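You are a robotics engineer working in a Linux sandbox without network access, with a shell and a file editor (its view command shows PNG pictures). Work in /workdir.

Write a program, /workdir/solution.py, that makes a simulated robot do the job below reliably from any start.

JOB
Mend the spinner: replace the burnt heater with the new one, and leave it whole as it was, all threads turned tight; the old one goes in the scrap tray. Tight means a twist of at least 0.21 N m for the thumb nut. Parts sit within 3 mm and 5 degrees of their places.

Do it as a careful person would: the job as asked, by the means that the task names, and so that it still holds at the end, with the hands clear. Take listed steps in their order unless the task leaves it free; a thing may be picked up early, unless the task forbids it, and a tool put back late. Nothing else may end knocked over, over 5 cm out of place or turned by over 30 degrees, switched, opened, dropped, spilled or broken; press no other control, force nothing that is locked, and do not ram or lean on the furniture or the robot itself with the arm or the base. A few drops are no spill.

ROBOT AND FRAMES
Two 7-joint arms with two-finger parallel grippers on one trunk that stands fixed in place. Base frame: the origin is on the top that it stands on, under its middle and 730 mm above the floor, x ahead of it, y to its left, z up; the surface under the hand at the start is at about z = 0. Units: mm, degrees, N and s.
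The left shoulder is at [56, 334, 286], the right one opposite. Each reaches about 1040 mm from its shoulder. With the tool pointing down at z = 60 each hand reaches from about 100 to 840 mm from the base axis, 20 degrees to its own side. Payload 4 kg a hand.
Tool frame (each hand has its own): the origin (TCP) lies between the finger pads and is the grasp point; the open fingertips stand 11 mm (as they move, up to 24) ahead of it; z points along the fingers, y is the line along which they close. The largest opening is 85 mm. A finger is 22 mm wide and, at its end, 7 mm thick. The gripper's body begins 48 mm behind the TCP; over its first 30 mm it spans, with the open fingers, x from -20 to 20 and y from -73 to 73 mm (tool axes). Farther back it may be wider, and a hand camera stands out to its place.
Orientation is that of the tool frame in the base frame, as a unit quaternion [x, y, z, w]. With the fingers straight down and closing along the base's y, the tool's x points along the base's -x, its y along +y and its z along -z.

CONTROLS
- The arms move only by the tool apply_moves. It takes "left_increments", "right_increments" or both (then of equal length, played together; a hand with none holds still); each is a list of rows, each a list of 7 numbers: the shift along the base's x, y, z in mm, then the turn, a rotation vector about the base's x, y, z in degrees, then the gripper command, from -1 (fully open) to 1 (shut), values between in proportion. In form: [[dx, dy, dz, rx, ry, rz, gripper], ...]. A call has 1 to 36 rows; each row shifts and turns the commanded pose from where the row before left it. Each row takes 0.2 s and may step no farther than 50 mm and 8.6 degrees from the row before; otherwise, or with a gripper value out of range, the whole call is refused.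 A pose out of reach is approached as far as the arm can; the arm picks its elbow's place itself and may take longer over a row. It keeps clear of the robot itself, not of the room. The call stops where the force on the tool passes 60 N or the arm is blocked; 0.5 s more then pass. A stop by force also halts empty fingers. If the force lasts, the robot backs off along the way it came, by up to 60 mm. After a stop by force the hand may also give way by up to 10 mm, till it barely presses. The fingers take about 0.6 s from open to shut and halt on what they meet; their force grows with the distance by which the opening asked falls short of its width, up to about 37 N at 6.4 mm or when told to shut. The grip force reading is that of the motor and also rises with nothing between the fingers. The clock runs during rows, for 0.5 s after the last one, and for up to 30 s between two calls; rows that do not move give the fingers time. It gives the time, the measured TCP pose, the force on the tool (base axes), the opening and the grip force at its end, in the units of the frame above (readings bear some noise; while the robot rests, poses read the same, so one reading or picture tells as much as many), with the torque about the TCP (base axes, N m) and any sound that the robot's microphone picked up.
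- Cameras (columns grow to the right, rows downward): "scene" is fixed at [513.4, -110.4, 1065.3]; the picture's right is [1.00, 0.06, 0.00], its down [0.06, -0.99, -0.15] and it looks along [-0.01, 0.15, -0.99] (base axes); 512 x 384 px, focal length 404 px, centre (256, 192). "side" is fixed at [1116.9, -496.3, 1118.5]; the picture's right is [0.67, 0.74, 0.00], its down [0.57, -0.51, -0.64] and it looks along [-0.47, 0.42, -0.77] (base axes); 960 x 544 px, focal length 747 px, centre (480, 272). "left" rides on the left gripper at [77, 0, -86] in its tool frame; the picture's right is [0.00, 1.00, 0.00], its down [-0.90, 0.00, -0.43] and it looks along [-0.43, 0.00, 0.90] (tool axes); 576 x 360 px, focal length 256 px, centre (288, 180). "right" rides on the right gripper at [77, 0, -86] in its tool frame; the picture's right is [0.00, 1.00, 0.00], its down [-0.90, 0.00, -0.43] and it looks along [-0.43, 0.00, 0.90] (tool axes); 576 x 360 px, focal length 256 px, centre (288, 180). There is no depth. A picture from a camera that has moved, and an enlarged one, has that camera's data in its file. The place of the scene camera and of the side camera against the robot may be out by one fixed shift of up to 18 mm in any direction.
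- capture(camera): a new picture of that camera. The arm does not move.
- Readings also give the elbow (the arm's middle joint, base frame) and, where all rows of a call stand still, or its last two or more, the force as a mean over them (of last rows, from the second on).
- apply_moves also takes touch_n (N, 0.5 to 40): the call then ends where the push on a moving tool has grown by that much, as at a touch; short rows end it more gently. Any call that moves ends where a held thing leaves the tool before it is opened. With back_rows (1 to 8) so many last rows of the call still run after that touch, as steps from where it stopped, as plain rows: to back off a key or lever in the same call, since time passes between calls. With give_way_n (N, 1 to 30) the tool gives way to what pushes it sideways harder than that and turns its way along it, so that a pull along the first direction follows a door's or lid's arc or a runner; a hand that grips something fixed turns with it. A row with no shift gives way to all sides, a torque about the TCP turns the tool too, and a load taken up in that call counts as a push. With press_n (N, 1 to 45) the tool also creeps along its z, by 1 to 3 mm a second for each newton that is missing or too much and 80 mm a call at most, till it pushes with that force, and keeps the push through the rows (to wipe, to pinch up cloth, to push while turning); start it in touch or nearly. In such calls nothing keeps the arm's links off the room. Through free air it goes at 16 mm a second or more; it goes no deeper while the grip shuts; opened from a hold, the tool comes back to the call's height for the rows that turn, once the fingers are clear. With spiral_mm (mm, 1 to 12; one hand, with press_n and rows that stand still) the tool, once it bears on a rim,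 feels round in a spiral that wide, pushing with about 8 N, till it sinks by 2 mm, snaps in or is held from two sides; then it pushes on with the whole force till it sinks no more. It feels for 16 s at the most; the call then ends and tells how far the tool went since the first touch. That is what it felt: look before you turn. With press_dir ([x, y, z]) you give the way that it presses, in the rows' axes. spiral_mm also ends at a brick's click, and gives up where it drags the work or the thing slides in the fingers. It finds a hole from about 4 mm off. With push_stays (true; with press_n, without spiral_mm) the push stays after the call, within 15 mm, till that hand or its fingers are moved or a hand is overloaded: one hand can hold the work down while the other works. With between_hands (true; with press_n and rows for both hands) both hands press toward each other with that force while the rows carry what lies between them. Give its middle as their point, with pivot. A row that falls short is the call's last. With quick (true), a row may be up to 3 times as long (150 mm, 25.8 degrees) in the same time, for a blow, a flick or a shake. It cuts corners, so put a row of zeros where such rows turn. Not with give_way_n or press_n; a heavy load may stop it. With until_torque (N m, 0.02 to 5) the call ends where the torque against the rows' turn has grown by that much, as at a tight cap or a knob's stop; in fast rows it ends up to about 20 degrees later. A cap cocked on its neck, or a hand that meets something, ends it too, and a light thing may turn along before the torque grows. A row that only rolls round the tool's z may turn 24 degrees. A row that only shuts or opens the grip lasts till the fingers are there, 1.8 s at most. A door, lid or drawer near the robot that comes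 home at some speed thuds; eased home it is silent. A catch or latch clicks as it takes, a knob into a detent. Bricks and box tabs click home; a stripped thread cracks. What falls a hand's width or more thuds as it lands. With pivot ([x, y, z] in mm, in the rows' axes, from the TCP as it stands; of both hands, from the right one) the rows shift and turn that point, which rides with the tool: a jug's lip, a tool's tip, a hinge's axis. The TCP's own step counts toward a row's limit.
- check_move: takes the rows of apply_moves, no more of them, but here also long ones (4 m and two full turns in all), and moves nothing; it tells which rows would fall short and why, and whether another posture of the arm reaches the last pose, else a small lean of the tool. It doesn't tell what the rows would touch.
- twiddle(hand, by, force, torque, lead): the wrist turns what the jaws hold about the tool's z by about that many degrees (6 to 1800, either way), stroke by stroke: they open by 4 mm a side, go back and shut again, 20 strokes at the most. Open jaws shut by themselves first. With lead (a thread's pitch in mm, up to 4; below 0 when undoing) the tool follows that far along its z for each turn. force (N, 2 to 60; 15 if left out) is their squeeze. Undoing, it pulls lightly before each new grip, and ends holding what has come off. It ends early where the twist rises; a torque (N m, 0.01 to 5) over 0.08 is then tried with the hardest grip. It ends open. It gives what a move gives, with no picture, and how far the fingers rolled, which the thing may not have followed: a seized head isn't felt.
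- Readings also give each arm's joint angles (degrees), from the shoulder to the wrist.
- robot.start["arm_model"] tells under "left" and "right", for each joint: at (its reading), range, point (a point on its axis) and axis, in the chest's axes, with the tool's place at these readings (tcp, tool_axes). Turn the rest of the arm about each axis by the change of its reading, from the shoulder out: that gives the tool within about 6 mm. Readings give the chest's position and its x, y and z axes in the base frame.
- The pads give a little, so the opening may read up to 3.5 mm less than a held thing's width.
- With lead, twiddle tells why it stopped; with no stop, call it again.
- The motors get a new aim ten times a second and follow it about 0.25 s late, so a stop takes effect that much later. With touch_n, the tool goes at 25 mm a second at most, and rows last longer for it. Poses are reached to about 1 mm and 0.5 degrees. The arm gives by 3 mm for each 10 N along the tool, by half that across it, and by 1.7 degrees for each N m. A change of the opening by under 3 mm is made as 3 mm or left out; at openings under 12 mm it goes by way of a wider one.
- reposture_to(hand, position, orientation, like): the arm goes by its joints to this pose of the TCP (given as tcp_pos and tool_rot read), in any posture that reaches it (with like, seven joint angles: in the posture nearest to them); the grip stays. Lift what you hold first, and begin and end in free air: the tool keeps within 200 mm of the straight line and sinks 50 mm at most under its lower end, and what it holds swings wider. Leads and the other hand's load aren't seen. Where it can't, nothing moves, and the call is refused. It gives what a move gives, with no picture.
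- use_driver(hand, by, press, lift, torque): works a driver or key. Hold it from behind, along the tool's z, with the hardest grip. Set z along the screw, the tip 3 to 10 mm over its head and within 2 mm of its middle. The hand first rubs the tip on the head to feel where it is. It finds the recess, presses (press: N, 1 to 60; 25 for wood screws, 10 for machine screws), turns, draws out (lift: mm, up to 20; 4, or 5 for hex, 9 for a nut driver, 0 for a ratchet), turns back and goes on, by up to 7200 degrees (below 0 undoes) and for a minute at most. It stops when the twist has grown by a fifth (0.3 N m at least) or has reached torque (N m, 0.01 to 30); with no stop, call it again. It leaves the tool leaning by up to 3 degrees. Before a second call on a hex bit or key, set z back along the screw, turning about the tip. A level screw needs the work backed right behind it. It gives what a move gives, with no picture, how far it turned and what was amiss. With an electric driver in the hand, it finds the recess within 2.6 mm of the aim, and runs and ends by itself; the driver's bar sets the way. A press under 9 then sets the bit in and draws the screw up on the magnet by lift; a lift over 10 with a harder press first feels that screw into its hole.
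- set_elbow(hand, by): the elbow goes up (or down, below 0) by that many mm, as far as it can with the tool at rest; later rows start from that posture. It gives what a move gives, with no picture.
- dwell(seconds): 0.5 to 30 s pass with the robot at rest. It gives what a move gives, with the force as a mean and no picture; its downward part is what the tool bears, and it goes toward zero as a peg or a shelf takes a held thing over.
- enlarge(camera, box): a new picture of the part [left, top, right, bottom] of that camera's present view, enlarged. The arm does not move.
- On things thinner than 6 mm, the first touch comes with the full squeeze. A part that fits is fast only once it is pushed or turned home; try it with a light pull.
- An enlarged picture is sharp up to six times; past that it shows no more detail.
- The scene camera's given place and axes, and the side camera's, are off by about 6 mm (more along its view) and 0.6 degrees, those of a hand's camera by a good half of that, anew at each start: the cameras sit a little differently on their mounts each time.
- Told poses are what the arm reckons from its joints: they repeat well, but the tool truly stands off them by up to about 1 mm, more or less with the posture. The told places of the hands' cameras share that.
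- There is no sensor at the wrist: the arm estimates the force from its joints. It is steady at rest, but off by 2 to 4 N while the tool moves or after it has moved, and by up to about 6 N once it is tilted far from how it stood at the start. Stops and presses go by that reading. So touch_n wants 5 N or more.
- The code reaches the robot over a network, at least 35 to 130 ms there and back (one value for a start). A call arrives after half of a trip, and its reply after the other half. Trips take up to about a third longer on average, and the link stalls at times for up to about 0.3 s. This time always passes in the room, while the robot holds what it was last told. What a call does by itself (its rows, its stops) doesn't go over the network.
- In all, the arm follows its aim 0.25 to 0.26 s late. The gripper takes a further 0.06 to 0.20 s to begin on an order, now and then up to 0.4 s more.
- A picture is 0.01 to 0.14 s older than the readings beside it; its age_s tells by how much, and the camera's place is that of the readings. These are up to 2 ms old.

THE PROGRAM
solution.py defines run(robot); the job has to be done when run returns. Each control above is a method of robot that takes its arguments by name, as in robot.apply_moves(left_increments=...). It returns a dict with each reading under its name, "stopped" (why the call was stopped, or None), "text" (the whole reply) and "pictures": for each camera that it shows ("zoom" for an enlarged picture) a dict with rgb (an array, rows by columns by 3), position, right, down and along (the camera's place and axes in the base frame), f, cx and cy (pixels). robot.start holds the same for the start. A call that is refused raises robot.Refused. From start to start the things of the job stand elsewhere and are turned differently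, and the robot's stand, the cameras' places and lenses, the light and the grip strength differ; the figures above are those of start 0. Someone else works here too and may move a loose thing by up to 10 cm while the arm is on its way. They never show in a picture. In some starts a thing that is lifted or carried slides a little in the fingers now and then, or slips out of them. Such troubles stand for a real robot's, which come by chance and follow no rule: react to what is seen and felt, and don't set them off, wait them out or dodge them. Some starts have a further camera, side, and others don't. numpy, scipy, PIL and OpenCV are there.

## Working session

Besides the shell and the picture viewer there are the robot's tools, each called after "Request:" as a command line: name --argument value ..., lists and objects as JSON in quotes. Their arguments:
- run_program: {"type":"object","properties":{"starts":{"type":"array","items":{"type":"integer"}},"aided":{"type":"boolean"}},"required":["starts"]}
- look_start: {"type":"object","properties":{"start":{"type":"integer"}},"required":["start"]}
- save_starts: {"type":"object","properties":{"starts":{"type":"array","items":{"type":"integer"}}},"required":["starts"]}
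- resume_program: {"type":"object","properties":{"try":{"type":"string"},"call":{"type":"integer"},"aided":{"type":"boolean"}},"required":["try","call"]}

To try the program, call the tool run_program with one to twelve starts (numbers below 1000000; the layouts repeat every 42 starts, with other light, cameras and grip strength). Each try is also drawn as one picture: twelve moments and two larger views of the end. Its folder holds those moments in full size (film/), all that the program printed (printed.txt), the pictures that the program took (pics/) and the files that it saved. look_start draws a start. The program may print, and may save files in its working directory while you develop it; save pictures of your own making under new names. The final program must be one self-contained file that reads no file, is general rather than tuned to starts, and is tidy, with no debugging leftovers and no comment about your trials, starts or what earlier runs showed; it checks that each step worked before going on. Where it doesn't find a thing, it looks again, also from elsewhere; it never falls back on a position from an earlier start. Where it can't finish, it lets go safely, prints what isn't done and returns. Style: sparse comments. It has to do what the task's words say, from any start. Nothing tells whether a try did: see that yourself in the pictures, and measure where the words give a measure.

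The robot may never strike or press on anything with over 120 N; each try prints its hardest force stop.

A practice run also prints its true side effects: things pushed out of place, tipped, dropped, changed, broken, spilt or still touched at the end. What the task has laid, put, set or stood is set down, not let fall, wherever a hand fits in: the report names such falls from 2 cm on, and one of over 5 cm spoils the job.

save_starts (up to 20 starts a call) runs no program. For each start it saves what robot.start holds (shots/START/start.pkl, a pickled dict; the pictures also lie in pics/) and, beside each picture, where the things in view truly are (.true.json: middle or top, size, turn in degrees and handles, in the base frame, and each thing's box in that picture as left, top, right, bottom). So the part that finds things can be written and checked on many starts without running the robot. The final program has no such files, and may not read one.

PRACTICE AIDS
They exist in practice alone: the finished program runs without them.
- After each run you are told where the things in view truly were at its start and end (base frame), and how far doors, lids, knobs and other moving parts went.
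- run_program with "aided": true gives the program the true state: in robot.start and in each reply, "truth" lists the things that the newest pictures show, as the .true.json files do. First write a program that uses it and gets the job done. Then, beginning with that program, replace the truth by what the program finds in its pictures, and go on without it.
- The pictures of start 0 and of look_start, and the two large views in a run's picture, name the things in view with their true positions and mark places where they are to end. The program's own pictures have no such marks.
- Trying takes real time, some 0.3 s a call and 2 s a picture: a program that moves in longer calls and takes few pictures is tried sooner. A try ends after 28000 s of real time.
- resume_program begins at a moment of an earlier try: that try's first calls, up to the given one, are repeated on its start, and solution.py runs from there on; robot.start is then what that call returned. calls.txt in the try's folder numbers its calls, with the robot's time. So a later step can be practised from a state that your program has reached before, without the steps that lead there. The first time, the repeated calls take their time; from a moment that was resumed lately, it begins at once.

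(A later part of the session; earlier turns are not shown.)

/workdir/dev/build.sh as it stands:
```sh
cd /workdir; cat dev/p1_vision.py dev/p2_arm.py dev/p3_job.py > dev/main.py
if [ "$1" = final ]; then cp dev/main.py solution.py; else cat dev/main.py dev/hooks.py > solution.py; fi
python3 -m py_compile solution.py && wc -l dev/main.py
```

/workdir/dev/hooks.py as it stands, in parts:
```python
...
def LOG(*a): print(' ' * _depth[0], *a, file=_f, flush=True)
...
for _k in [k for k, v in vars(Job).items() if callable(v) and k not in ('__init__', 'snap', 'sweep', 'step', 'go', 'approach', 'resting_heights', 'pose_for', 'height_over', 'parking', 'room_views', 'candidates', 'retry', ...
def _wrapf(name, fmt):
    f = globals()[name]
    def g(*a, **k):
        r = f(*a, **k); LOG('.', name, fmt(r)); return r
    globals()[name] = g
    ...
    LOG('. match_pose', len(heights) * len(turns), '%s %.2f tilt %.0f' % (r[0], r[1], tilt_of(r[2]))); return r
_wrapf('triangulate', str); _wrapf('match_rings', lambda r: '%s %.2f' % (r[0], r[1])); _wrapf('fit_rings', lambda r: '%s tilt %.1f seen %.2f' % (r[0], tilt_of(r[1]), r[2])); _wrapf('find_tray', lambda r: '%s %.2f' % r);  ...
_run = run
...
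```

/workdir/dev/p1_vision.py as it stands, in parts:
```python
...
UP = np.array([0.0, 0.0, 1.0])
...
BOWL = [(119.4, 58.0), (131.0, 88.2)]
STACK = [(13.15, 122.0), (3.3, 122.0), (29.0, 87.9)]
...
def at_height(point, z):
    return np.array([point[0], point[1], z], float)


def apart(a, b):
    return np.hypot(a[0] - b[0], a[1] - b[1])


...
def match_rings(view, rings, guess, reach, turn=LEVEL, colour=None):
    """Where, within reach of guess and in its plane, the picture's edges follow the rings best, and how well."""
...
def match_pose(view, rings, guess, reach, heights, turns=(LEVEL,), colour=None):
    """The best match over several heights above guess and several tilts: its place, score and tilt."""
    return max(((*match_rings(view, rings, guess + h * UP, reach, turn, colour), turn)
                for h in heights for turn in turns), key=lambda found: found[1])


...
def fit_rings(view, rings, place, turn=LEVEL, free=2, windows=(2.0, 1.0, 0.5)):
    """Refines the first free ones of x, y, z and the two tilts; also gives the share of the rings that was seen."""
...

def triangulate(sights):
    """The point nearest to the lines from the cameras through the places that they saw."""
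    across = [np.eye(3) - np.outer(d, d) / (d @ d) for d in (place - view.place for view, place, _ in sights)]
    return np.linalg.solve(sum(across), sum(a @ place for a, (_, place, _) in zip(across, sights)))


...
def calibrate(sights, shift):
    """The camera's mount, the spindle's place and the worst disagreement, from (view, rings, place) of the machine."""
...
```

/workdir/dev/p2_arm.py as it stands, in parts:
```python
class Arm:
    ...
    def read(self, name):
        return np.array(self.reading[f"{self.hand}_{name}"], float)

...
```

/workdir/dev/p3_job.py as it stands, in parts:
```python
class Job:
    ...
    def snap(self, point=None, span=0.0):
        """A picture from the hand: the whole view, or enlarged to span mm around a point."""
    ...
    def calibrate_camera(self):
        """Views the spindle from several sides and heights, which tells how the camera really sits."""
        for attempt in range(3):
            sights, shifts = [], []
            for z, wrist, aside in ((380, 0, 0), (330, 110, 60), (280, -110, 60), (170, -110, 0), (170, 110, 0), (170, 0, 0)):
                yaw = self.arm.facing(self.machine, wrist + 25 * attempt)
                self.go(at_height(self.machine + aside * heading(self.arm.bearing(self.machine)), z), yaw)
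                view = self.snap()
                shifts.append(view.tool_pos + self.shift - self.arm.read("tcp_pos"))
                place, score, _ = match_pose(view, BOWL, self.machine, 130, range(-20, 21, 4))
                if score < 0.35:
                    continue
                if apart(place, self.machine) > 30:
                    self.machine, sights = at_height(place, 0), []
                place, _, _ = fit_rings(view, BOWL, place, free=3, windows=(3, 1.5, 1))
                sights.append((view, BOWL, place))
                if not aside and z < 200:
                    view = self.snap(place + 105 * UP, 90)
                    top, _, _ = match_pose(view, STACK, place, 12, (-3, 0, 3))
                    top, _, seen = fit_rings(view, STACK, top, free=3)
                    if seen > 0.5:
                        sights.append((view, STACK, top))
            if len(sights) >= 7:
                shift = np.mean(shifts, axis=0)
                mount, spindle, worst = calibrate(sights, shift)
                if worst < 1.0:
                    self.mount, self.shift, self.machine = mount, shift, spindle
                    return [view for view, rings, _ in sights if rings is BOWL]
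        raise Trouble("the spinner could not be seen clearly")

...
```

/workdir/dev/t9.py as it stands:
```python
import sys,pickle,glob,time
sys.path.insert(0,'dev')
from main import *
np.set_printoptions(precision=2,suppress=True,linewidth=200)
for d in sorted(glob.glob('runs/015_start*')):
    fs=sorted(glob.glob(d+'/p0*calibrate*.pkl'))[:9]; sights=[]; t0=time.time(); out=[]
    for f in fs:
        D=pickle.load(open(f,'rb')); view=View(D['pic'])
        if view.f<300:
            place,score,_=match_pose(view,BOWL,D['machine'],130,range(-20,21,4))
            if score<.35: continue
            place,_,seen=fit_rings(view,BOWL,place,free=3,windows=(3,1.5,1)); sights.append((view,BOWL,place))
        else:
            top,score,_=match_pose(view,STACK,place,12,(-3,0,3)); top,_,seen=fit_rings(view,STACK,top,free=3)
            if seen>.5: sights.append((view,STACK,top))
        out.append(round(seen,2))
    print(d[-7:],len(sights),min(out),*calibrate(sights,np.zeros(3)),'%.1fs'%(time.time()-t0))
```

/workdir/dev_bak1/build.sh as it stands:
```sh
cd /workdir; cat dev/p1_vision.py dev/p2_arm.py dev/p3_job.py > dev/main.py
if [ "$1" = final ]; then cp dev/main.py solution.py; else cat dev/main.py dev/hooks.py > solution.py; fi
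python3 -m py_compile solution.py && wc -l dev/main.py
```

View /workdir/dev/m.png

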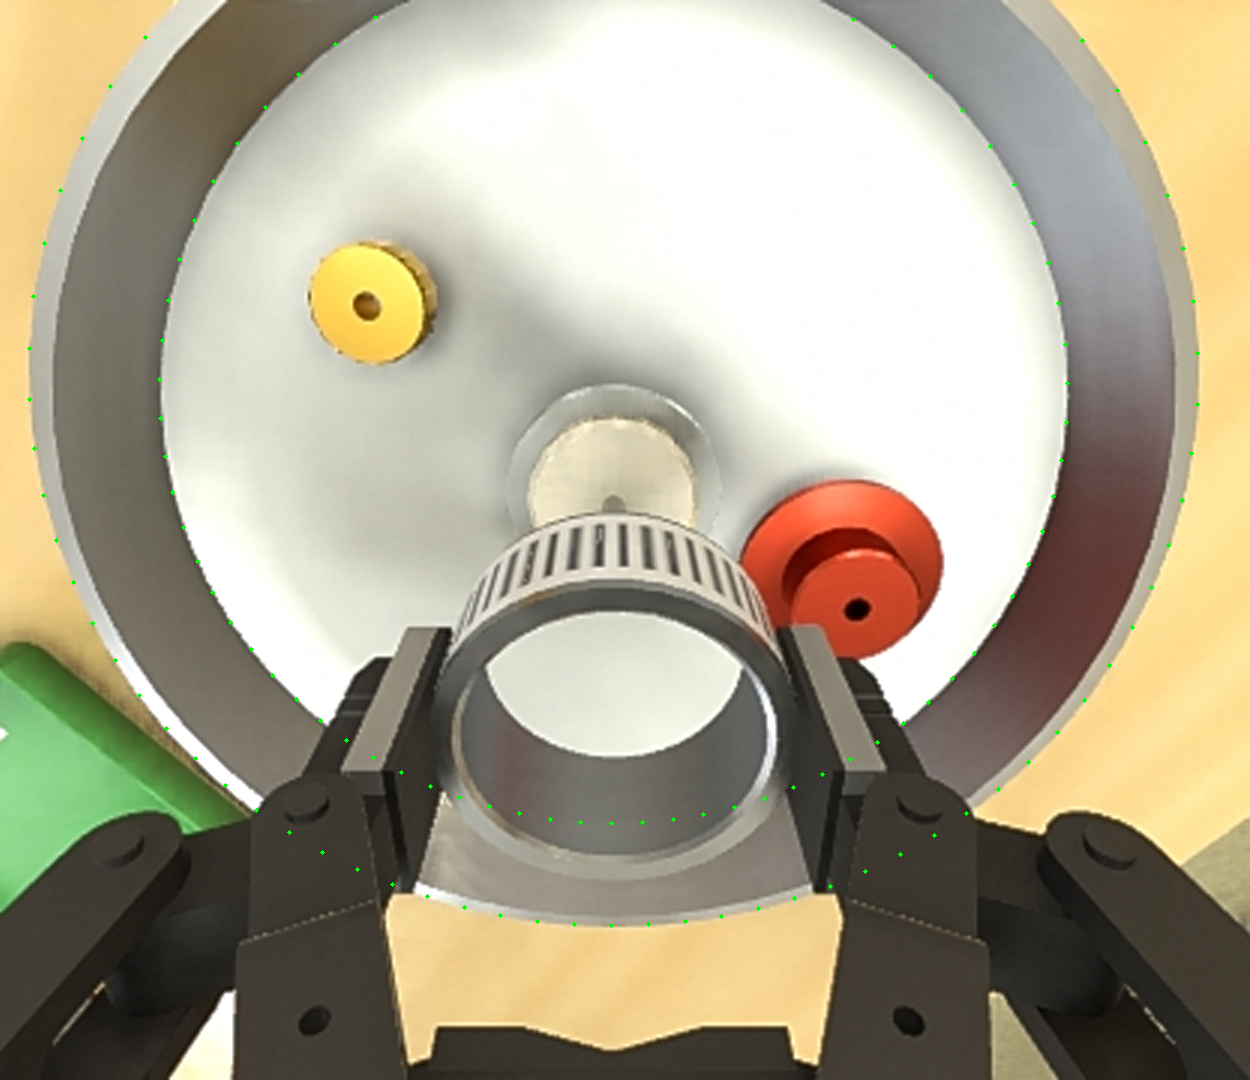

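```bash
cd /workdir; cat > dev/ed.py <<'E'
def sub(path, old, new):
    s=open(path).read(); assert s.count(old)==1,(path,old,s.count(old)); open(path,'w').write(s.replace(old,new))
def between(path, a, b, new):
    s=open(path).read(); i=s.index(a); j=s.index(b,i); open(path,'w').write(s[:i]+new+s[j:])
P='dev/p1_vision.py'; A='dev/p2_arm.py'; J='dev/p3_job.py'; H='dev/hooks.py'
E
python3 - <<'E'
exec(open('dev/ed.py').read())
sub(P,'''def triangulate(''','''def fit_in_depth(view, rings, guess, reach, heights):
    """The best fit of level rings whose height is uncertain: the place and the share that was seen."""
    starts = [match_rings(view, rings, guess + h * UP, reach)[0] for h in heights]
    fits = [fit_rings(view, rings, start, free=3, windows=(3, 1.5, 0.8)) for start in starts]
    place, _, seen = max(fits, key=lambda fit: fit[2])
    return place, seen


def triangulate(''')
between(J,'                place, score, _ = match_pose(view, BOWL, self.machine, 130','            if len(sights) >= 7:','''                place, _, _ = match_pose(view, BOWL, self.machine, 130, (-12, 0, 12))
                place, seen = fit_in_depth(view, BOWL, at_height(place, 0), 30, range(-20, 21, 4))
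                if seen < 0.4:
                    continue
                if apart(place, self.machine) > 30:
                    self.machine, sights = at_height(place, 0), []
                sights.append((view, BOWL, place))
                if not aside and z < 200:
                    view = self.snap(place + 105 * UP, 90)
                    top, seen = fit_in_depth(view, STACK, place, 12, (-3, 0, 3))
                    if seen > 0.5:
                        sights.append((view, STACK, top))
''')
s=open('dev/t9.py').read()
i=s.index('        if view.f<300'); j=s.index('        out.append')
open('dev/t9.py','w').write(s[:i]+'''        if view.f<300:
            place,score,_=match_pose(view,BOWL,D['machine'],130,(-12,0,12))
            place,seen=fit_in_depth(view,BOWL,at_height(place,0),30,range(-20,21,4)); sights.append((view,BOWL,place))
        else:
            top,seen=fit_in_depth(view,STACK,place,12,(-3,0,3))
            if seen>.5: sights.append((view,STACK,top))
'''+s[j:])
sub(H,"_wrapf('triangulate', str); ","_wrapf('triangulate', str); _wrapf('fit_in_depth', lambda r: '%s seen %.2f' % r); ")
sub(H,"r = f(*a, **k); LOG('.', name, fmt(r)); return r","_q[0] += 1\n        try: r = f(*a, **k)\n        finally: _q[0] -= 1\n        if not _q[0]: LOG('.', name, fmt(r))\n        return r")
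sub(H,"def _wrapf(","_q = [0]\ndef _wrapf(")
E
sh dev/build.sh; python3 dev/t9.py
```

```text
886 dev/main.py
start11 9 0.72 [ 3.64 -2.66  4.78  0.16  0.28  0.08] [ 271.75 -192.33    0.  ] 0.23857002874663158 4.4s
start13 9 0.74 [ 0.2   0.74 -4.59 -0.12  0.11  0.11] [441.51 -58.38   0.  ] 0.20603109791927404 4.3s
start18 9 0.72 [ -0.59   0.42 -10.26   0.19  -0.06   0.78] [ 301.19 -126.01    0.  ] 1.0839582242657781 5.3s
start20 9 0.76 [-0.58 -2.09 -0.86 -0.04 -0.32  0.08] [426.97 -79.76   0.  ] 0.2524829877819617 4.5s
start22 9 0.74 [ 2.56  0.84 -3.48 -0.14  0.05  0.14] [ 253.55 -128.36    0.  ] 0.2381249333691762 4.4s
start27 9 0.72 [ 0.13 -0.55  1.84  0.46 -0.14 -0.22] [ 268.1  -186.27    0.  ] 0.22333346570132184 4.7s
start31 9 0.74 [ 1.04 -2.15  1.55 -0.07 -0.06 -0.26] [440.52 -13.89   0.  ] 0.44156138954061497 5.2s
start37 9 0.74 [ 4.97 -2.    7.67  0.05 -0.26  0.02] [474.48  15.91   0.  ] 0.15314889408288188 5.2s
start38 9 0.67 [-2.09  1.89 -4.24 -0.26  0.21 -1.28] [ 197.78 -155.78    0.  ] 0.643394466312568 5.5s
_start4 9 0.65 [-0.91 -0.26 -3.69 -0.8  -0.24 -0.11] [ 267.16 -136.41    0.  ] 0.4152985009904168 5.2s
_start5 9 0.74 [ 1.07 -2.07 -4.39  0.06 -0.04  0.42] [ 264.31 -205.38    0.  ] 0.20822364183098344 5.2s
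_start8 9 0.76 [ 2.26 -5.95  0.05  0.26  0.06  0.05] [437.9    7.97   0.  ] 0.9482938307340871 4.9s
```

```bash
cd /workdir; cat >> dev/t9.py <<'E'
    if d[-2:] in ('18','t8','38'):
        for v,r,p in sights: print('    ',len(r),v.tool_pos,fit_rings(v,r,at_height(sights[0][2],0)*0+calibrate(sights,np.zeros(3))[1],free=3)[0])
E
sed -i "s/for d in sorted(glob.glob('runs\/015_start\*')):/for d in ['runs\/015_start18','runs\/015_start8','runs\/015_start38']:/" dev/t9.py; python3 dev/t9.py; for s in 18 8; do grep -B1 -E '^ *pic ([2-9]|10) ' runs/015_start$s/log.txt | grep -E '#' | sed -E 's/.*-> (\[[^]]*\]).*J (\[[^]]*\]).*/\1 \2/'; done
```

```text
start18 9 0.72 [ -0.59   0.42 -10.26   0.19  -0.06   0.78] [ 301.19 -126.01    0.  ] 1.0839582242657781 6.4s
     2 [ 299.45 -129.1   378.37] [ 302.22 -126.53   -3.05]
     2 [347.95 -90.62 328.19] [ 300.77 -126.87    5.61]
     2 [346.21 -89.39 278.3 ] [ 301.67 -125.92    0.86]
     2 [ 299.9  -127.51  168.75] [ 300.1  -125.88    2.44]
     3 [ 299.91 -127.51  168.65] [ 307.9  -141.77   31.  ]
     2 [ 302.18 -128.99  168.54] [ 300.03 -126.31   -2.39]
     2 [ 299.73 -128.89  168.19] [ 301.61 -123.92   -1.51]
     3 [ 299.74 -128.88  168.28] [ 301.45 -124.55    3.59]
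     2 [ 300.24 -129.94  378.08] [ 301.35 -123.25    3.39]
_start8 9 0.76 [ 2.26 -5.95  0.05  0.26  0.06  0.05] [437.9    7.97   0.  ] 0.9482938307340871 4.9s
     2 [432.05   6.77 379.82] [437.67   8.41   0.95]
     2 [476.96  46.65 330.32] [436.73  10.08   1.95]
     2 [477.28  47.21 279.93] [436.7    7.49  -0.62]
     2 [431.91   6.72 170.49] [437.8    7.67  -2.6 ]
     3 [431.92   6.74 170.5 ] [438.4    9.38  -2.19]
     2 [432.92   6.09 170.25] [438.51   8.43  -0.33]
     3 [432.92   6.09 170.25] [438.79   9.88   1.73]
     2 [432.34   6.47 170.26] [438.39   6.99  -0.63]
     3 [432.36   6.47 170.26] [440.4   11.74   4.44]
start38 9 0.67 [-2.09  1.89 -4.24 -0.26  0.21 -1.28] [ 197.78 -155.78    0.  ] 0.643394466312568 4.6s
     2 [ 199.54 -158.53  379.86] [ 198.56 -155.65    0.33]
     2 [ 237.77 -111.63  329.75] [ 197.93 -155.52    0.18]
     2 [ 237.34 -111.71  279.72] [ 197.97 -155.46   -0.14]
     2 [ 199.56 -158.6   170.47] [ 197.93 -155.72   -0.04]
     3 [ 199.55 -158.71  170.46] [ 197.59 -155.74   -0.18]
     2 [ 200.23 -157.81  170.06] [ 197.93 -155.94    0.21]
     3 [ 200.13 -157.81  170.06] [ 197.85 -155.86   -0.48]
     2 [ 200.1  -158.25  169.87] [ 197.8  -155.73   -0.06]
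     3 [ 200.09 -158.26  169.89] [ 197.32 -156.13   -0.45]
[301.4, -128.4, 380.0] [32  0 -7 93  0 87  0]
[348.4, -89.9, 329.9] [ 27  10 -15  92   3  79 107]
[347.5, -90.3, 279.9] [  49   11   12  100   -2   70 -108]
[300.9, -128.7, 169.8] [  49   12   10  122   -3   46 -107]
[301.8, -129.1, 170.5] [ 14  15 -31 121  10  47  99]
[301.5, -128.9, 170.2] [ 31  12 -10 121   3  46  -3]
[301.4, -129.4, 380.4] [ 27   0 -12  93   0  87  25]
[432.5, 5.5, 380.2] [41 27 -2 58  1 95  0]
[477.5, 45.5, 330.1] [ 32  38 -25  51  15  94 102]
[477.3, 45.8, 279.5] [  53   37   23   61  -14   84 -101]
[431.8, 5.9, 169.9] [ 55  34  22  88 -14  61 -98]
[433.1, 5.1, 169.6] [ 22  38 -34  86  23  62  92]
[432.4, 5.3, 170.6] [38 33 -6 87  4 60 -3]
```

```bash
cd /workdir; sed -i 's/if worst < 1.0:/if worst < 2.0:/' dev/p3_job.py; sh dev/build.sh; cat > dev/sum.py <<'E'
import sys,re,glob,os,numpy as np
for d in sys.argv[1:]:
    L=open(d+'/log.txt').read().split('\n')
    calls=[l for l in L if re.match(r'\s*#\d+',l)]
    cnt=lambda k:sum(1 for l in L if l.strip().startswith('> '+k))
    num=lambda s:np.array([float(x) for x in re.findall(r'-?\d+\.?\d*',s)])
    err=[0]; gaps=[]; slid=[]; last=None
    ev=[]
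    for l in L:
        s=l.strip()
        if s.startswith('< measure (((') and 'None' not in s:
            v=num(s); e=np.abs(v[:3]-v[4:7]).max()
            err.append(e)
            if e>1.6 or v[3]>0: ev.append(s)
        if s.startswith('< lower'): gaps.append(round(float(s.split()[2]),1))
        if s.startswith('< hold (True'): last=num(s)
        if s.startswith('< see_in_hand (True'):
            v=num(s)
            if last is not None and (np.abs(v[:4]-last[:4]).max()>1.8 or len(v)>7 and (v[7]>2 or np.abs(v[:3]-v[4:7]).max()>1.6)): ev.append('slid %s -> %s'%(last,v[:8]))
        if '!!' in s and 'favour box' not in s: ev.append(s)
        if re.match(r'< (measure \(None|see_in_hand \(False|hold \(False|fit_on False|set_down False|assemble False|scrap_old False|is_tight False|is_seated False|is_scrapped False|tighten False)',s): ev.append(s)
        elif s.startswith('#') and re.search(r"sound|heard|thud|crack|right hand out|blocked|left the|leaves",s): ev.append(re.sub(r"\[\"right joints allow[^\"]*\",?",'',re.sub(r' J \[[^]]*\]','',s)))
        elif s.startswith('. calibrate worst') and float(s.split()[-1])>1.2: ev.append(s)
    print(os.path.basename(d.rstrip('/')), *calls[-1].split()[:2], 'meas',cnt('measure'),'err %.1f'%max(err),'scrap',cnt('see_scrap'),'pick',cnt('pick'),'gaps',[g for g in gaps if abs(g)>1.2], open(d+'/printed.txt').read().strip()[:120].replace('\n',' | ').replace('The spinner is mended.','OK'))
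    for e in ev[:14]: print('    ',re.sub(' +',' ',e)[:230])
E
```

```text
886 dev/main.py
```

Request:
run_program --starts '[18,37,38,3,6,7,9,10,12,14,15,16]' --aided true

```text
start 18: the program ran to its end; ended at 586 s after 296 calls; force stops 0; side effects: none; picture: runs/016_start18/film.png
truly, at the start (base frame, mm): hire floss maker middle [302.0, -127.0, 58.0], turned -89.0 degrees; new heater middle [287.0, 234.0, 17.0], turned -112.0 degrees; spinner lid middle [302.0, -127.0, 92.0], turned -89.0 degrees; thumb nut middle [302.0, -127.0, 114.0], turned -89.0 degrees; burnt heater middle [302.0, -127.0, 71.0], turned -89.0 degrees; scrap tray top [349.0, -394.0, 4.0], turned -98.0 degrees; favour jar lid middle [565.0, -50.0, 81.0], turned 90.0 degrees; kraft party bag middle [565.0, 110.0, 59.0]; favour jar middle [565.0, -50.0, 43.0], turned 90.0 degrees; floss maker leaflet middle [547.0, -442.0, 133.0], turned -91.0 degrees; scrap tray middle [349.0, -394.0, 11.0], turned -98.0 degrees; spares tray middle [291.0, 233.0, 11.0], turned -112.0 degrees
truly, at the end (base frame, mm): hire floss maker middle [302.0, -127.0, 58.0], turned -89.0 degrees; new heater middle [301.0, -126.0, 71.0], turned -140.0 degrees; spinner lid middle [301.0, -127.0, 92.0], turned 113.0 degrees; thumb nut middle [302.0, -127.0, 113.0], turned -48.0 degrees; burnt heater middle [350.0, -392.0, 17.0], turned -141.0 degrees; scrap tray top [349.0, -394.0, 4.0], turned -98.0 degrees; scrap tray middle [349.0, -394.0, 11.0], turned -98.0 degrees; floss maker leaflet middle [547.0, -442.0, 133.0], turned -91.0 degrees; favour box middle [412.0, 630.0, 33.0], turned 3.0 degrees
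truly, parts that move: second chair seat turns from 0 (shut) to 360 (open) degrees: 0 at the start, 0 to 0 on the way, 0 at the end
The spinner is mended.

start 37: the program ran to its end; ended at 319 s after 151 calls; force stops 0; side effects: none; picture: runs/016_start37/film.png
truly, at the start (base frame, mm): hire floss maker middle [474.0, 16.0, 58.0], turned 15.0 degrees; new heater middle [148.0, 18.0, 17.0], turned -4.0 degrees; spinner lid middle [474.0, 16.0, 92.0], turned 15.0 degrees; thumb nut middle [474.0, 16.0, 114.0], turned 15.0 degrees; burnt heater middle [474.0, 16.0, 71.0], turned 15.0 degrees; scrap tray top [811.0, 109.0, 4.0], turned 16.0 degrees; favour jar lid middle [400.0, 315.0, 81.0], turned -180.0 degrees; favour jar middle [400.0, 315.0, 43.0], turned -180.0 degrees; kraft party bag middle [240.0, 315.0, 59.0]; spares tray middle [148.0, 22.0, 11.0], turned -4.0 degrees
truly, at the end (base frame, mm): hire floss maker middle [474.0, 17.0, 58.0], turned 15.0 degrees; new heater middle [148.0, 18.0, 17.0], turned -4.0 degrees; spinner lid middle [496.0, -50.0, 62.0], turned -97.0 degrees; thumb nut middle [477.0, 93.0, 58.0], turned 156.0 degrees; burnt heater middle [543.0, 27.0, 62.0], turned -16.0 degrees; scrap tray top [811.0, 109.0, 4.0], turned 16.0 degrees; favour jar lid middle [400.0, 315.0, 81.0], turned -180.0 degrees; kraft party bag middle [240.0, 315.0, 59.0]; scrap tray middle [811.0, 109.0, 11.0], turned 16.0 degrees; favour jar middle [400.0, 315.0, 43.0], turned -180.0 degrees; floss maker leaflet middle [779.0, 314.0, 133.0], turned 1.0 degrees
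Stopped: the scrap tray was lost from view. Not done: put the burnt heater in the scrap tray; fit the new heater; put the lid on; screw the thumb nut tight; check the scrap tray.

start 38: the program ran to its end; ended at 601 s after 311 calls; force stops 0; side effects: none; picture: runs/016_start38/film.png
truly, at the start (base frame, mm): hire floss maker middle [197.0, -155.0, 58.0], turned -39.0 degrees; new heater middle [90.0, 134.0, 17.0], turned -16.0 degrees; spinner lid middle [197.0, -155.0, 92.0], turned -39.0 degrees; thumb nut middle [197.0, -155.0, 114.0], turned -39.0 degrees; burnt heater middle [197.0, -155.0, 71.0], turned -39.0 degrees; scrap tray top [522.0, -353.0, 4.0], turned -54.0 degrees; favour jar lid middle [435.0, 81.0, 81.0], turned 135.0 degrees; floss maker leaflet middle [660.0, -165.0, 133.0], turned -44.0 degrees; scrap tray middle [522.0, -353.0, 11.0], turned -54.0 degrees; favour jar middle [435.0, 81.0, 43.0], turned 135.0 degrees
truly, at the end (base frame, mm): hire floss maker middle [198.0, -154.0, 58.0], turned -39.0 degrees; new heater middle [198.0, -154.0, 71.0], turned -52.0 degrees; spinner lid middle [198.0, -154.0, 92.0], turned -132.0 degrees; thumb nut middle [198.0, -154.0, 113.0], turned -11.0 degrees; burnt heater middle [522.0, -354.0, 17.0], turned -94.0 degrees; scrap tray top [522.0, -353.0, 4.0], turned -54.0 degrees; scrap tray middle [522.0, -353.0, 11.0], turned -54.0 degrees; floss maker leaflet middle [660.0, -165.0, 133.0], turned -44.0 degrees
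The spinner is mended.

start 3: the program ran to its end; ended at 576 s after 297 calls; force stops 0; side effects: none; picture: runs/016_start3/film.png
truly, at the start (base frame, mm): hire floss maker middle [449.0, -44.0, 58.0], turned 27.0 degrees; new heater middle [165.0, 99.0, 17.0], turned -25.0 degrees; spinner lid middle [449.0, -44.0, 92.0], turned 27.0 degrees; thumb nut middle [449.0, -44.0, 114.0], turned 27.0 degrees; burnt heater middle [449.0, -44.0, 71.0], turned 27.0 degrees; scrap tray top [765.0, 68.0, 4.0], turned 15.0 degrees; favour jar lid middle [400.0, 315.0, 81.0], turned -180.0 degrees; kraft party bag middle [240.0, 315.0, 59.0]; favour jar middle [400.0, 315.0, 43.0], turned -180.0 degrees; spares tray middle [166.0, 103.0, 11.0], turned -25.0 degrees
truly, at the end (base frame, mm): hire floss maker middle [449.0, -44.0, 58.0], turned 27.0 degrees; new heater middle [449.0, -44.0, 71.0], turned -66.0 degrees; spinner lid middle [449.0, -44.0, 92.0], turned -136.0 degrees; thumb nut middle [449.0, -44.0, 113.0], turned 70.0 degrees; burnt heater middle [766.0, 69.0, 17.0], turned 20.0 degrees; scrap tray top [765.0, 68.0, 4.0], turned 15.0 degrees; scrap tray middle [765.0, 68.0, 11.0], turned 15.0 degrees; floss maker leaflet middle [736.0, 292.0, 133.0], turned 2.0 degrees; favour jar lid middle [400.0, 315.0, 81.0], turned -180.0 degrees; kraft party bag middle [240.0, 315.0, 59.0]; favour jar middle [400.0, 315.0, 43.0], turned -180.0 degrees
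The spinner is mended.

start 6: the program ran to its end; ended at 407 s after 222 calls; force stops 0; side effects: none; picture: runs/016_start6/film.png
truly, at the start (base frame, mm): hire floss maker middle [474.0, 19.0, 58.0], turned -24.0 degrees; new heater middle [188.0, 100.0, 17.0], turned -22.0 degrees; spinner lid middle [474.0, 19.0, 92.0], turned -24.0 degrees; thumb nut middle [474.0, 19.0, 114.0], turned -24.0 degrees; burnt heater middle [474.0, 19.0, 71.0], turned -24.0 degrees; scrap tray top [788.0, 93.0, 4.0], turned -3.0 degrees; favour jar lid middle [400.0, 315.0, 81.0], turned -180.0 degrees; kraft party bag middle [240.0, 315.0, 59.0]; favour jar middle [400.0, 315.0, 43.0], turned -180.0 degrees; spares tray middle [189.0, 104.0, 11.0], turned -22.0 degrees
truly, at the end (base frame, mm): hire floss maker middle [474.0, 19.0, 58.0], turned -24.0 degrees; new heater middle [170.0, 130.0, 17.0], turned -21.0 degrees; spinner lid middle [496.0, -47.0, 62.0], turned -136.0 degrees; thumb nut middle [477.0, 95.0, 58.0], turned 103.0 degrees; burnt heater middle [788.0, 93.0, 17.0], turned -34.0 degrees; scrap tray top [788.0, 93.0, 4.0], turned -3.0 degrees; spares tray middle [195.0, 106.0, 11.0], turned -20.0 degrees; kraft party bag middle [240.0, 315.0, 59.0]; favour jar lid middle [400.0, 315.0, 81.0], turned -180.0 degrees; favour jar middle [400.0, 315.0, 43.0], turned -180.0 degrees
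Stopped: the new heater could not be picked up. Not done: fit the new heater; put the lid on; screw the thumb nut tight; check the scrap tray.

start 7: the program ran to its end; ended at 554 s after 287 calls; force stops 0; side effects: none; picture: runs/016_start7/film.png
truly, at the start (base frame, mm): hire floss maker middle [336.0, -159.0, 58.0], turned -64.0 degrees; new heater middle [149.0, 118.0, 17.0], turned -60.0 degrees; spinner lid middle [336.0, -159.0, 92.0], turned -64.0 degrees; thumb nut middle [336.0, -159.0, 114.0], turned -64.0 degrees; burnt heater middle [336.0, -159.0, 71.0], turned -64.0 degrees; scrap tray top [623.0, -368.0, 4.0], turned -10.0 degrees; favour jar lid middle [506.0, 81.0, 81.0], turned 135.0 degrees; favour jar middle [506.0, 81.0, 43.0], turned 135.0 degrees; scrap tray middle [623.0, -368.0, 11.0], turned -10.0 degrees; kraft party bag middle [392.0, 194.0, 59.0]; floss maker leaflet middle [739.0, -167.0, 133.0], turned -45.0 degrees
truly, at the end (base frame, mm): hire floss maker middle [336.0, -159.0, 58.0], turned -64.0 degrees; new heater middle [337.0, -158.0, 71.0], turned -105.0 degrees; spinner lid middle [336.0, -159.0, 92.0], turned 136.0 degrees; thumb nut middle [336.0, -159.0, 113.0], turned -26.0 degrees; burnt heater middle [622.0, -368.0, 17.0], turned -100.0 degrees; scrap tray top [624.0, -368.0, 4.0], turned -10.0 degrees; scrap tray middle [624.0, -368.0, 11.0], turned -10.0 degrees; floss maker leaflet middle [739.0, -167.0, 133.0], turned -45.0 degrees
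The spinner is mended.

start 9: the program ran to its end; ended at 587 s after 289 calls; force stops 0; side effects: none; picture: runs/016_start9/film.png
truly, at the start (base frame, mm): hire floss maker middle [481.0, -47.0, 58.0], turned 24.0 degrees; new heater middle [160.0, 141.0, 17.0], turned -23.0 degrees; spinner lid middle [481.0, -47.0, 92.0], turned 24.0 degrees; thumb nut middle [481.0, -47.0, 114.0], turned 25.0 degrees; burnt heater middle [481.0, -47.0, 71.0], turned 24.0 degrees; scrap tray top [755.0, 41.0, 4.0], turned 12.0 degrees; favour jar lid middle [400.0, 315.0, 81.0], turned -180.0 degrees; favour jar middle [400.0, 315.0, 43.0], turned -180.0 degrees; floss maker leaflet middle [667.0, 289.0, 133.0], turned -1.0 degrees; kraft party bag middle [240.0, 315.0, 59.0]; spares tray middle [161.0, 145.0, 11.0], turned -23.0 degrees
truly, at the end (base frame, mm): hire floss maker middle [481.0, -47.0, 58.0], turned 24.0 degrees; new heater middle [481.0, -47.0, 71.0], turned -67.0 degrees; spinner lid middle [481.0, -46.0, 92.0], turned -140.0 degrees; thumb nut middle [481.0, -47.0, 113.0], turned 68.0 degrees; burnt heater middle [753.0, 41.0, 17.0], turned 18.0 degrees; scrap tray top [755.0, 41.0, 4.0], turned 12.0 degrees; scrap tray middle [755.0, 41.0, 11.0], turned 12.0 degrees; floss maker leaflet middle [667.0, 289.0, 133.0], turned -1.0 degrees; favour jar lid middle [400.0, 315.0, 81.0], turned -180.0 degrees; kraft party bag middle [240.0, 315.0, 59.0]; favour jar middle [400.0, 315.0, 43.0], turned -180.0 degrees
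The spinner is mended.

start 10: the program ran to its end; ended at 393 s after 201 calls; force stops 0; side effects: none; picture: runs/016_start10/film.png
truly, at the start (base frame, mm): hire floss maker middle [315.0, -216.0, 58.0], turned -71.0 degrees; new heater middle [125.0, 100.0, 17.0], turned -35.0 degrees; spinner lid middle [315.0, -216.0, 92.0], turned -71.0 degrees; thumb nut middle [315.0, -216.0, 114.0], turned -71.0 degrees; burnt heater middle [315.0, -216.0, 71.0], turned -71.0 degrees; scrap tray top [588.0, -335.0, 4.0], turned -28.0 degrees; favour jar lid middle [506.0, 81.0, 81.0], turned 135.0 degrees; favour jar middle [506.0, 81.0, 43.0], turned 135.0 degrees; scrap tray middle [588.0, -335.0, 11.0], turned -28.0 degrees; kraft party bag middle [392.0, 194.0, 59.0]; floss maker leaflet middle [679.0, -138.0, 133.0], turned -46.0 degrees
truly, at the end (base frame, mm): hire floss maker middle [315.0, -216.0, 58.0], turned -71.0 degrees; new heater middle [125.0, 100.0, 17.0], turned -35.0 degrees; spinner lid middle [318.0, -286.0, 62.0], turned 177.0 degrees; thumb nut middle [339.0, -143.0, 58.0], turned 57.0 degrees; burnt heater middle [374.0, -224.0, 62.0], turned -105.0 degrees; scrap tray top [588.0, -335.0, 4.0], turned -28.0 degrees; floss maker leaflet middle [679.0, -138.0, 133.0], turned -46.0 degrees; scrap tray middle [588.0, -335.0, 11.0], turned -28.0 degrees; favour jar lid middle [506.0, 81.0, 81.0], turned 135.0 degrees; favour jar middle [506.0, 81.0, 43.0], turned 135.0 degrees
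Stopped: it did not work after several tries. Not done: put the burnt heater in the scrap tray; fit the new heater; put the lid on; screw the thumb nut tight; check the scrap tray.

start 12: the program ran to its end; ended at 590 s after 296 calls; force stops 0; side effects: none; picture: runs/016_start12/film.png
truly, at the start (base frame, mm): hire floss maker middle [372.0, -43.0, 58.0], turned -5.0 degrees; new heater middle [93.0, 164.0, 17.0], turned 19.0 degrees; spinner lid middle [372.0, -43.0, 92.0], turned -5.0 degrees; thumb nut middle [372.0, -43.0, 114.0], turned -5.0 degrees; burnt heater middle [372.0, -43.0, 71.0], turned -5.0 degrees; scrap tray top [743.0, 58.0, 4.0], turned 25.0 degrees; favour jar lid middle [350.0, 315.0, 81.0], turned -180.0 degrees; favour jar middle [350.0, 315.0, 43.0], turned -180.0 degrees; kraft party bag middle [190.0, 315.0, 59.0]; spares tray middle [92.0, 168.0, 11.0], turned 19.0 degrees
truly, at the end (base frame, mm): hire floss maker middle [372.0, -43.0, 58.0], turned -5.0 degrees; new heater middle [372.0, -43.0, 71.0], turned -26.0 degrees; spinner lid middle [372.0, -43.0, 92.0], turned -167.0 degrees; thumb nut middle [372.0, -43.0, 113.0], turned 40.0 degrees; burnt heater middle [746.0, 59.0, 17.0], turned -17.0 degrees; scrap tray top [743.0, 58.0, 4.0], turned 25.0 degrees; scrap tray middle [743.0, 58.0, 11.0], turned 25.0 degrees; floss maker leaflet middle [699.0, 300.0, 133.0], turned 1.0 degrees; favour jar lid middle [350.0, 315.0, 81.0], turned -180.0 degrees; kraft party bag middle [190.0, 315.0, 59.0]; favour jar middle [350.0, 315.0, 43.0], turned -180.0 degrees
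The spinner is mended.

start 14: the program ran to its end; ended at 733 s after 381 calls; force stops 0; side effects: none; picture: runs/016_start14/film.png
truly, at the start (base frame, mm): hire floss maker middle [506.0, -19.0, 58.0], turned 19.0 degrees; new heater middle [165.0, 59.0, 17.0], turned 1.0 degrees; spinner lid middle [506.0, -19.0, 92.0], turned 19.0 degrees; thumb nut middle [506.0, -19.0, 114.0], turned 19.0 degrees; burnt heater middle [506.0, -19.0, 71.0], turned 19.0 degrees; scrap tray top [775.0, 84.0, 4.0], turned 7.0 degrees; favour jar lid middle [400.0, 315.0, 81.0], turned -180.0 degrees; favour jar middle [400.0, 315.0, 43.0], turned -180.0 degrees; floss maker leaflet middle [721.0, 298.0, 133.0], turned -2.0 degrees; kraft party bag middle [240.0, 315.0, 59.0]
truly, at the end (base frame, mm): hire floss maker middle [505.0, -20.0, 58.0], turned 19.0 degrees; new heater middle [506.0, -19.0, 71.0], turned -39.0 degrees; spinner lid middle [505.0, -19.0, 92.0], turned -146.0 degrees; thumb nut middle [505.0, -20.0, 113.0], turned 55.0 degrees; burnt heater middle [776.0, 84.0, 17.0], turned 14.0 degrees; scrap tray top [775.0, 84.0, 4.0], turned 7.0 degrees; scrap tray middle [775.0, 84.0, 11.0], turned 7.0 degrees; floss maker leaflet middle [721.0, 298.0, 133.0], turned -2.0 degrees; favour jar lid middle [400.0, 315.0, 81.0], turned -180.0 degrees; kraft party bag middle [240.0, 315.0, 59.0]; favour jar middle [400.0, 315.0, 43.0], turned -180.0 degrees
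the thumb nut slipped out of the fingers
The spinner is mended.

start 15: the program ran to its end; ended at 568 s after 289 calls; force stops 0; side effects: none; picture: runs/016_start15/film.png
truly, at the start (base frame, mm): hire floss maker middle [380.0, -24.0, 58.0], turned 13.0 degrees; new heater middle [120.0, 139.0, 17.0], turned -16.0 degrees; spinner lid middle [380.0, -24.0, 92.0], turned 13.0 degrees; thumb nut middle [380.0, -24.0, 114.0], turned 13.0 degrees; burnt heater middle [380.0, -24.0, 71.0], turned 13.0 degrees; scrap tray top [721.0, 50.0, 4.0], turned 28.0 degrees; favour jar lid middle [350.0, 315.0, 81.0], turned -180.0 degrees; favour jar middle [350.0, 315.0, 43.0], turned -180.0 degrees; kraft party bag middle [190.0, 315.0, 59.0]; floss maker leaflet middle [652.0, 296.0, 133.0], turned -3.0 degrees; spares tray middle [121.0, 143.0, 11.0], turned -16.0 degrees; scrap tray middle [721.0, 50.0, 11.0], turned 28.0 degrees
truly, at the end (base frame, mm): hire floss maker middle [380.0, -24.0, 58.0], turned 13.0 degrees; new heater middle [380.0, -24.0, 71.0], turned -55.0 degrees; spinner lid middle [379.0, -24.0, 92.0], turned -150.0 degrees; thumb nut middle [380.0, -24.0, 113.0], turned 49.0 degrees; burnt heater middle [722.0, 50.0, 17.0], turned -2.0 degrees; scrap tray top [721.0, 50.0, 4.0], turned 28.0 degrees; scrap tray middle [721.0, 50.0, 11.0], turned 28.0 degrees; floss maker leaflet middle [652.0, 296.0, 133.0], turned -3.0 degrees; favour jar lid middle [350.0, 315.0, 81.0], turned -180.0 degrees; kraft party bag middle [190.0, 315.0, 59.0]; favour jar middle [350.0, 315.0, 43.0], turned -180.0 degrees
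The spinner is mended.

start 16: the program ran to its end; ended at 575 s after 291 calls; force stops 0; side effects: none; picture: runs/016_start16/film.png
truly, at the start (base frame, mm): hire floss maker middle [281.0, -159.0, 58.0], turned -33.0 degrees; new heater middle [151.0, 130.0, 17.0], turned -45.0 degrees; spinner lid middle [281.0, -159.0, 92.0], turned -33.0 degrees; thumb nut middle [281.0, -159.0, 114.0], turned -33.0 degrees; burnt heater middle [281.0, -159.0, 71.0], turned -33.0 degrees; scrap tray top [566.0, -324.0, 4.0], turned -46.0 degrees; favour jar lid middle [506.0, 81.0, 81.0], turned 135.0 degrees; favour jar middle [506.0, 81.0, 43.0], turned 135.0 degrees; kraft party bag middle [392.0, 194.0, 59.0]
truly, at the end (base frame, mm): hire floss maker middle [281.0, -159.0, 58.0], turned -33.0 degrees; new heater middle [282.0, -159.0, 71.0], turned -87.0 degrees; spinner lid middle [282.0, -158.0, 92.0], turned 169.0 degrees; thumb nut middle [281.0, -159.0, 113.0], turned 8.0 degrees; burnt heater middle [567.0, -324.0, 17.0], turned -71.0 degrees; scrap tray top [566.0, -324.0, 4.0], turned -46.0 degrees; scrap tray middle [566.0, -324.0, 11.0], turned -46.0 degrees; floss maker leaflet middle [742.0, -206.0, 133.0], turned -47.0 degrees
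The spinner is mended.
```

```bash
cd /workdir; python3 dev/sum.py runs/016_start*
```

```text
016_start10 #201 t393 meas 2 err 0.2 scrap 6 pick 2 gaps [16.2, 16.7, 17.0, 17.4, 17.1, 17.0, 16.9] Stopped: it did not work after several tries. Not done: put the burnt heater in the scrap tray; fit the new heater; put 
     slid [ 0.4 -0. 9.9 0. ] -> [-0.3 0.1 12.5 0. 0.5 0. 12.5 0. ]
     slid [ 0.4 0. -0.5 0. ] -> [12.4 -0.5 -1.5 3.2 0.7 -0.2 13.7 1. ]
     < set_down False
     < scrap_old False
     slid [ 0.4 0. -0.5 0. ] -> [12.9 -0.2 -2.1 3.2 0.8 -0.7 13.4 2. ]
     < set_down False
     < scrap_old False
     slid [ 0.4 0. -0.5 0. ] -> [12.9 -0.3 -2.2 6.5 0.7 -0.4 13.2 1. ]
     < set_down False
     < scrap_old False
     slid [ 0.4 0. -0.5 0. ] -> [13.2 -0.2 -2.5 6.5 0.6 -1. 13.4 2. ]
     < set_down False
     < scrap_old False
     slid [ 0.4 0. -0.5 0. ] -> [13.3 -0.2 -2.7 6.5 0.6 -0.1 13. 0. ]
016_start12 #296 t590 meas 9 err 0.6 scrap 3 pick 5 gaps [] OK
     #296 t590 appl 3[ 0. 0. 110.1 0. 0. 0. ] g-1.00 -> [694.4, 30.2, 275.2] F [1.6, -0.5, -1.0] Mz 0.19 w 85.2 0.1 ['right hand out of reach, approached as far as the arm can: row 3 (row 3: joint 4 at its end (1 is at the shoulder); s
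016_start14 #381 t732 meas 11 err 0.9 scrap 3 pick 7 gaps [4.2, 4.1, 4.4, 8.9, 4.5, 24.0] the thumb nut slipped out of the fingers | OK
     slid [0. 0. 0.3 0. ] -> [ 2.7 0.2 -3.9 0. 0.5 -0. 0.1 0. ]
     slid [0. 0. 0.3 0. ] -> [ 2.9 0.3 -4. 0. -0.1 -0.2 -0. 0. ]
     slid [0. 0. 0.3 0. ] -> [ 2.7 0.2 -4.2 0. 0.9 0.4 -0.4 1. ]
     slid [0. 0. 0.3 0. ] -> [ 5.3 0.3 0.7 4.3 0.7 -0.1 3.8 0. ]
     < fit_on False
     slid [0. 0. 0.3 0. ] -> [ 3.8 0.2 -1.1 4.3 1. -0.2 2.9 1. ]
     < assemble False
     #289 t531 appl 10[-0.2 0.1 45.1 0. 0. 0. ] g1.00 {'touch_n': 14} -> [515.3, 56.2, 100.7] F [-0.8, 1.8, -2.1] Mz -0.14 w 0.0 34.8 'stopped in row 6 (right hand): the held thing left the tool; the commanded pose is now the measured 
     !!EXC pick Slipped('the thumb nut slipped out of the fingers')
     !!EXC assemble Slipped('the thumb nut slipped out of the fingers')
     !!EXC fasten Slipped('the thumb nut slipped out of the fingers')
     #381 t732 appl 3[ 0. 0. 110.2 0. 0. 0. ] g-1.00 -> [726.1, 56.0, 289.5] F [-0.4, -0.1, -4.5] Mz -0.12 w 85.2 0.2 ['right hand out of reach, approached as far as the arm can: row 3 (row 3: joint 4 at its end (1 is at the shoulder);
016_start15 #289 t568 meas 9 err 0.7 scrap 3 pick 5 gaps [] OK
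     #289 t568 appl 3[ 0. 0. 110.2 0. 0. 0. ] g-1.00 -> [672.6, 21.0, 275.0] F [0.7, 0.0, 0.6] Mz -0.1 w 85.2 0.1 ['right hand out of reach, approached as far as the arm can: row 3 (row 3: joint 4 at its end (1 is at the shoulder); sho
016_start16 #291 t575 meas 9 err 0.5 scrap 3 pick 5 gaps [] OK
016_start18 #296 t586 meas 9 err 1.0 scrap 3 pick 5 gaps [24.1] OK
     . calibrate worst 1.22
     slid [ 0.2 0. -0. 0. ] -> [ 1.4 0.3 -0.6 0. -0.5 -0. -0.2 0. ]
016_start3 #297 t576 meas 9 err 1.0 scrap 3 pick 5 gaps [24.3] OK
     #297 t576 appl 3[ 0. 0. 110. 0. 0. 0.] g-1.00 -> [717.4, 41.0, 267.1] F [-0.5, 0.7, -2.0] Mz -0.19 w 85.2 0.1 ['right hand out of reach, approached as far as the arm can: row 3 (row 3: joint 4 at its end (1 is at the shoulder); sh
016_start37 #151 t319 meas 2 err 0.8 scrap 1 pick 2 gaps [11.5] Stopped: the scrap tray was lost from view. Not done: put the burnt heater in the scrap tray; fit the new heater; put th
     !!EXC see_scrap Trouble('the scrap tray was lost from view')
     !!EXC scrap_old Trouble('the scrap tray was lost from view')
     < see_in_hand (False, ([8.4, 0. , 3. ]), '36.0', 'TRUE', (([ 1.8, -0.3, 11.9]), (1, 'age', 0)))
     < set_down False
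016_start38 #311 t600 meas 9 err 1.3 scrap 3 pick 5 gaps [24.0] OK
     #103 t239 appl 5[ -0.1 -0.1 -20.2 0. 0. 0. ] g1.00 {'touch_n': 6} -> [235.9, -214.2, 83.9] F [-1.5, 1.4, 5.1] Mz -0.21 w 33.9 48.0 ['right hand out of reach, approached as far as the arm can: row 5 (row 5: joint 4, 7 at its end (1
     < is_tight False
016_start6 #222 t407 meas 8 err 1.8 scrap 2 pick 3 gaps [] Stopped: the new heater could not be picked up. Not done: fit the new heater; put the lid on; screw the thumb nut tight;
     slid [ 0.2 -0. 9.3 0. ] -> [ 0.1 0.3 9. 0. -1.9 0.1 9.4 0. ]
     slid [ 6.4 0. 1.7 28. ] -> [ 6.7 0.3 1.8 28. 6.1 -1.7 1.8 0. ]
     < measure (None, 'TRUE', (([171., 126., 30.]), 0, 'age', 0))
     < measure ((([172.7, 125.3, 30. ]), 'tilt 0.0'), 'TRUE', (([171., 126., 30.]), 0, 'age', 0))
     !!MOVED spares tray [189. 104. 11.] [194. 103. 11.]
     < measure ((([170.8, 126.7, 30. ]), 'tilt 0.0'), 'TRUE', (([169., 127., 30.]), 0, 'age', 0))
     !!EXC pick Trouble('the new heater could not be picked up')
     !!EXC assemble Trouble('the new heater could not be picked up')
016_start7 #287 t554 meas 9 err 0.6 scrap 3 pick 5 gaps [] OK
016_start9 #289 t587 meas 9 err 0.8 scrap 3 pick 5 gaps [] OK
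     slid [-0.6 0. -0.5 0. ] -> [ 0.6 0.1 -0.6 0. -1.3 0.6 -0.2 0. ]
     #289 t587 appl 3[ 0. 0. 109.9 0. 0. 0. ] g-1.00 -> [705.7, 14.7, 267.5] F [-3.0, -2.2, 2.2] Mz -0.13 w 85.3 0.1 ['right hand out of reach, approached as far as the arm can: row 3 (row 3: joint 4 at its end (1 is at the shoulder); 
```

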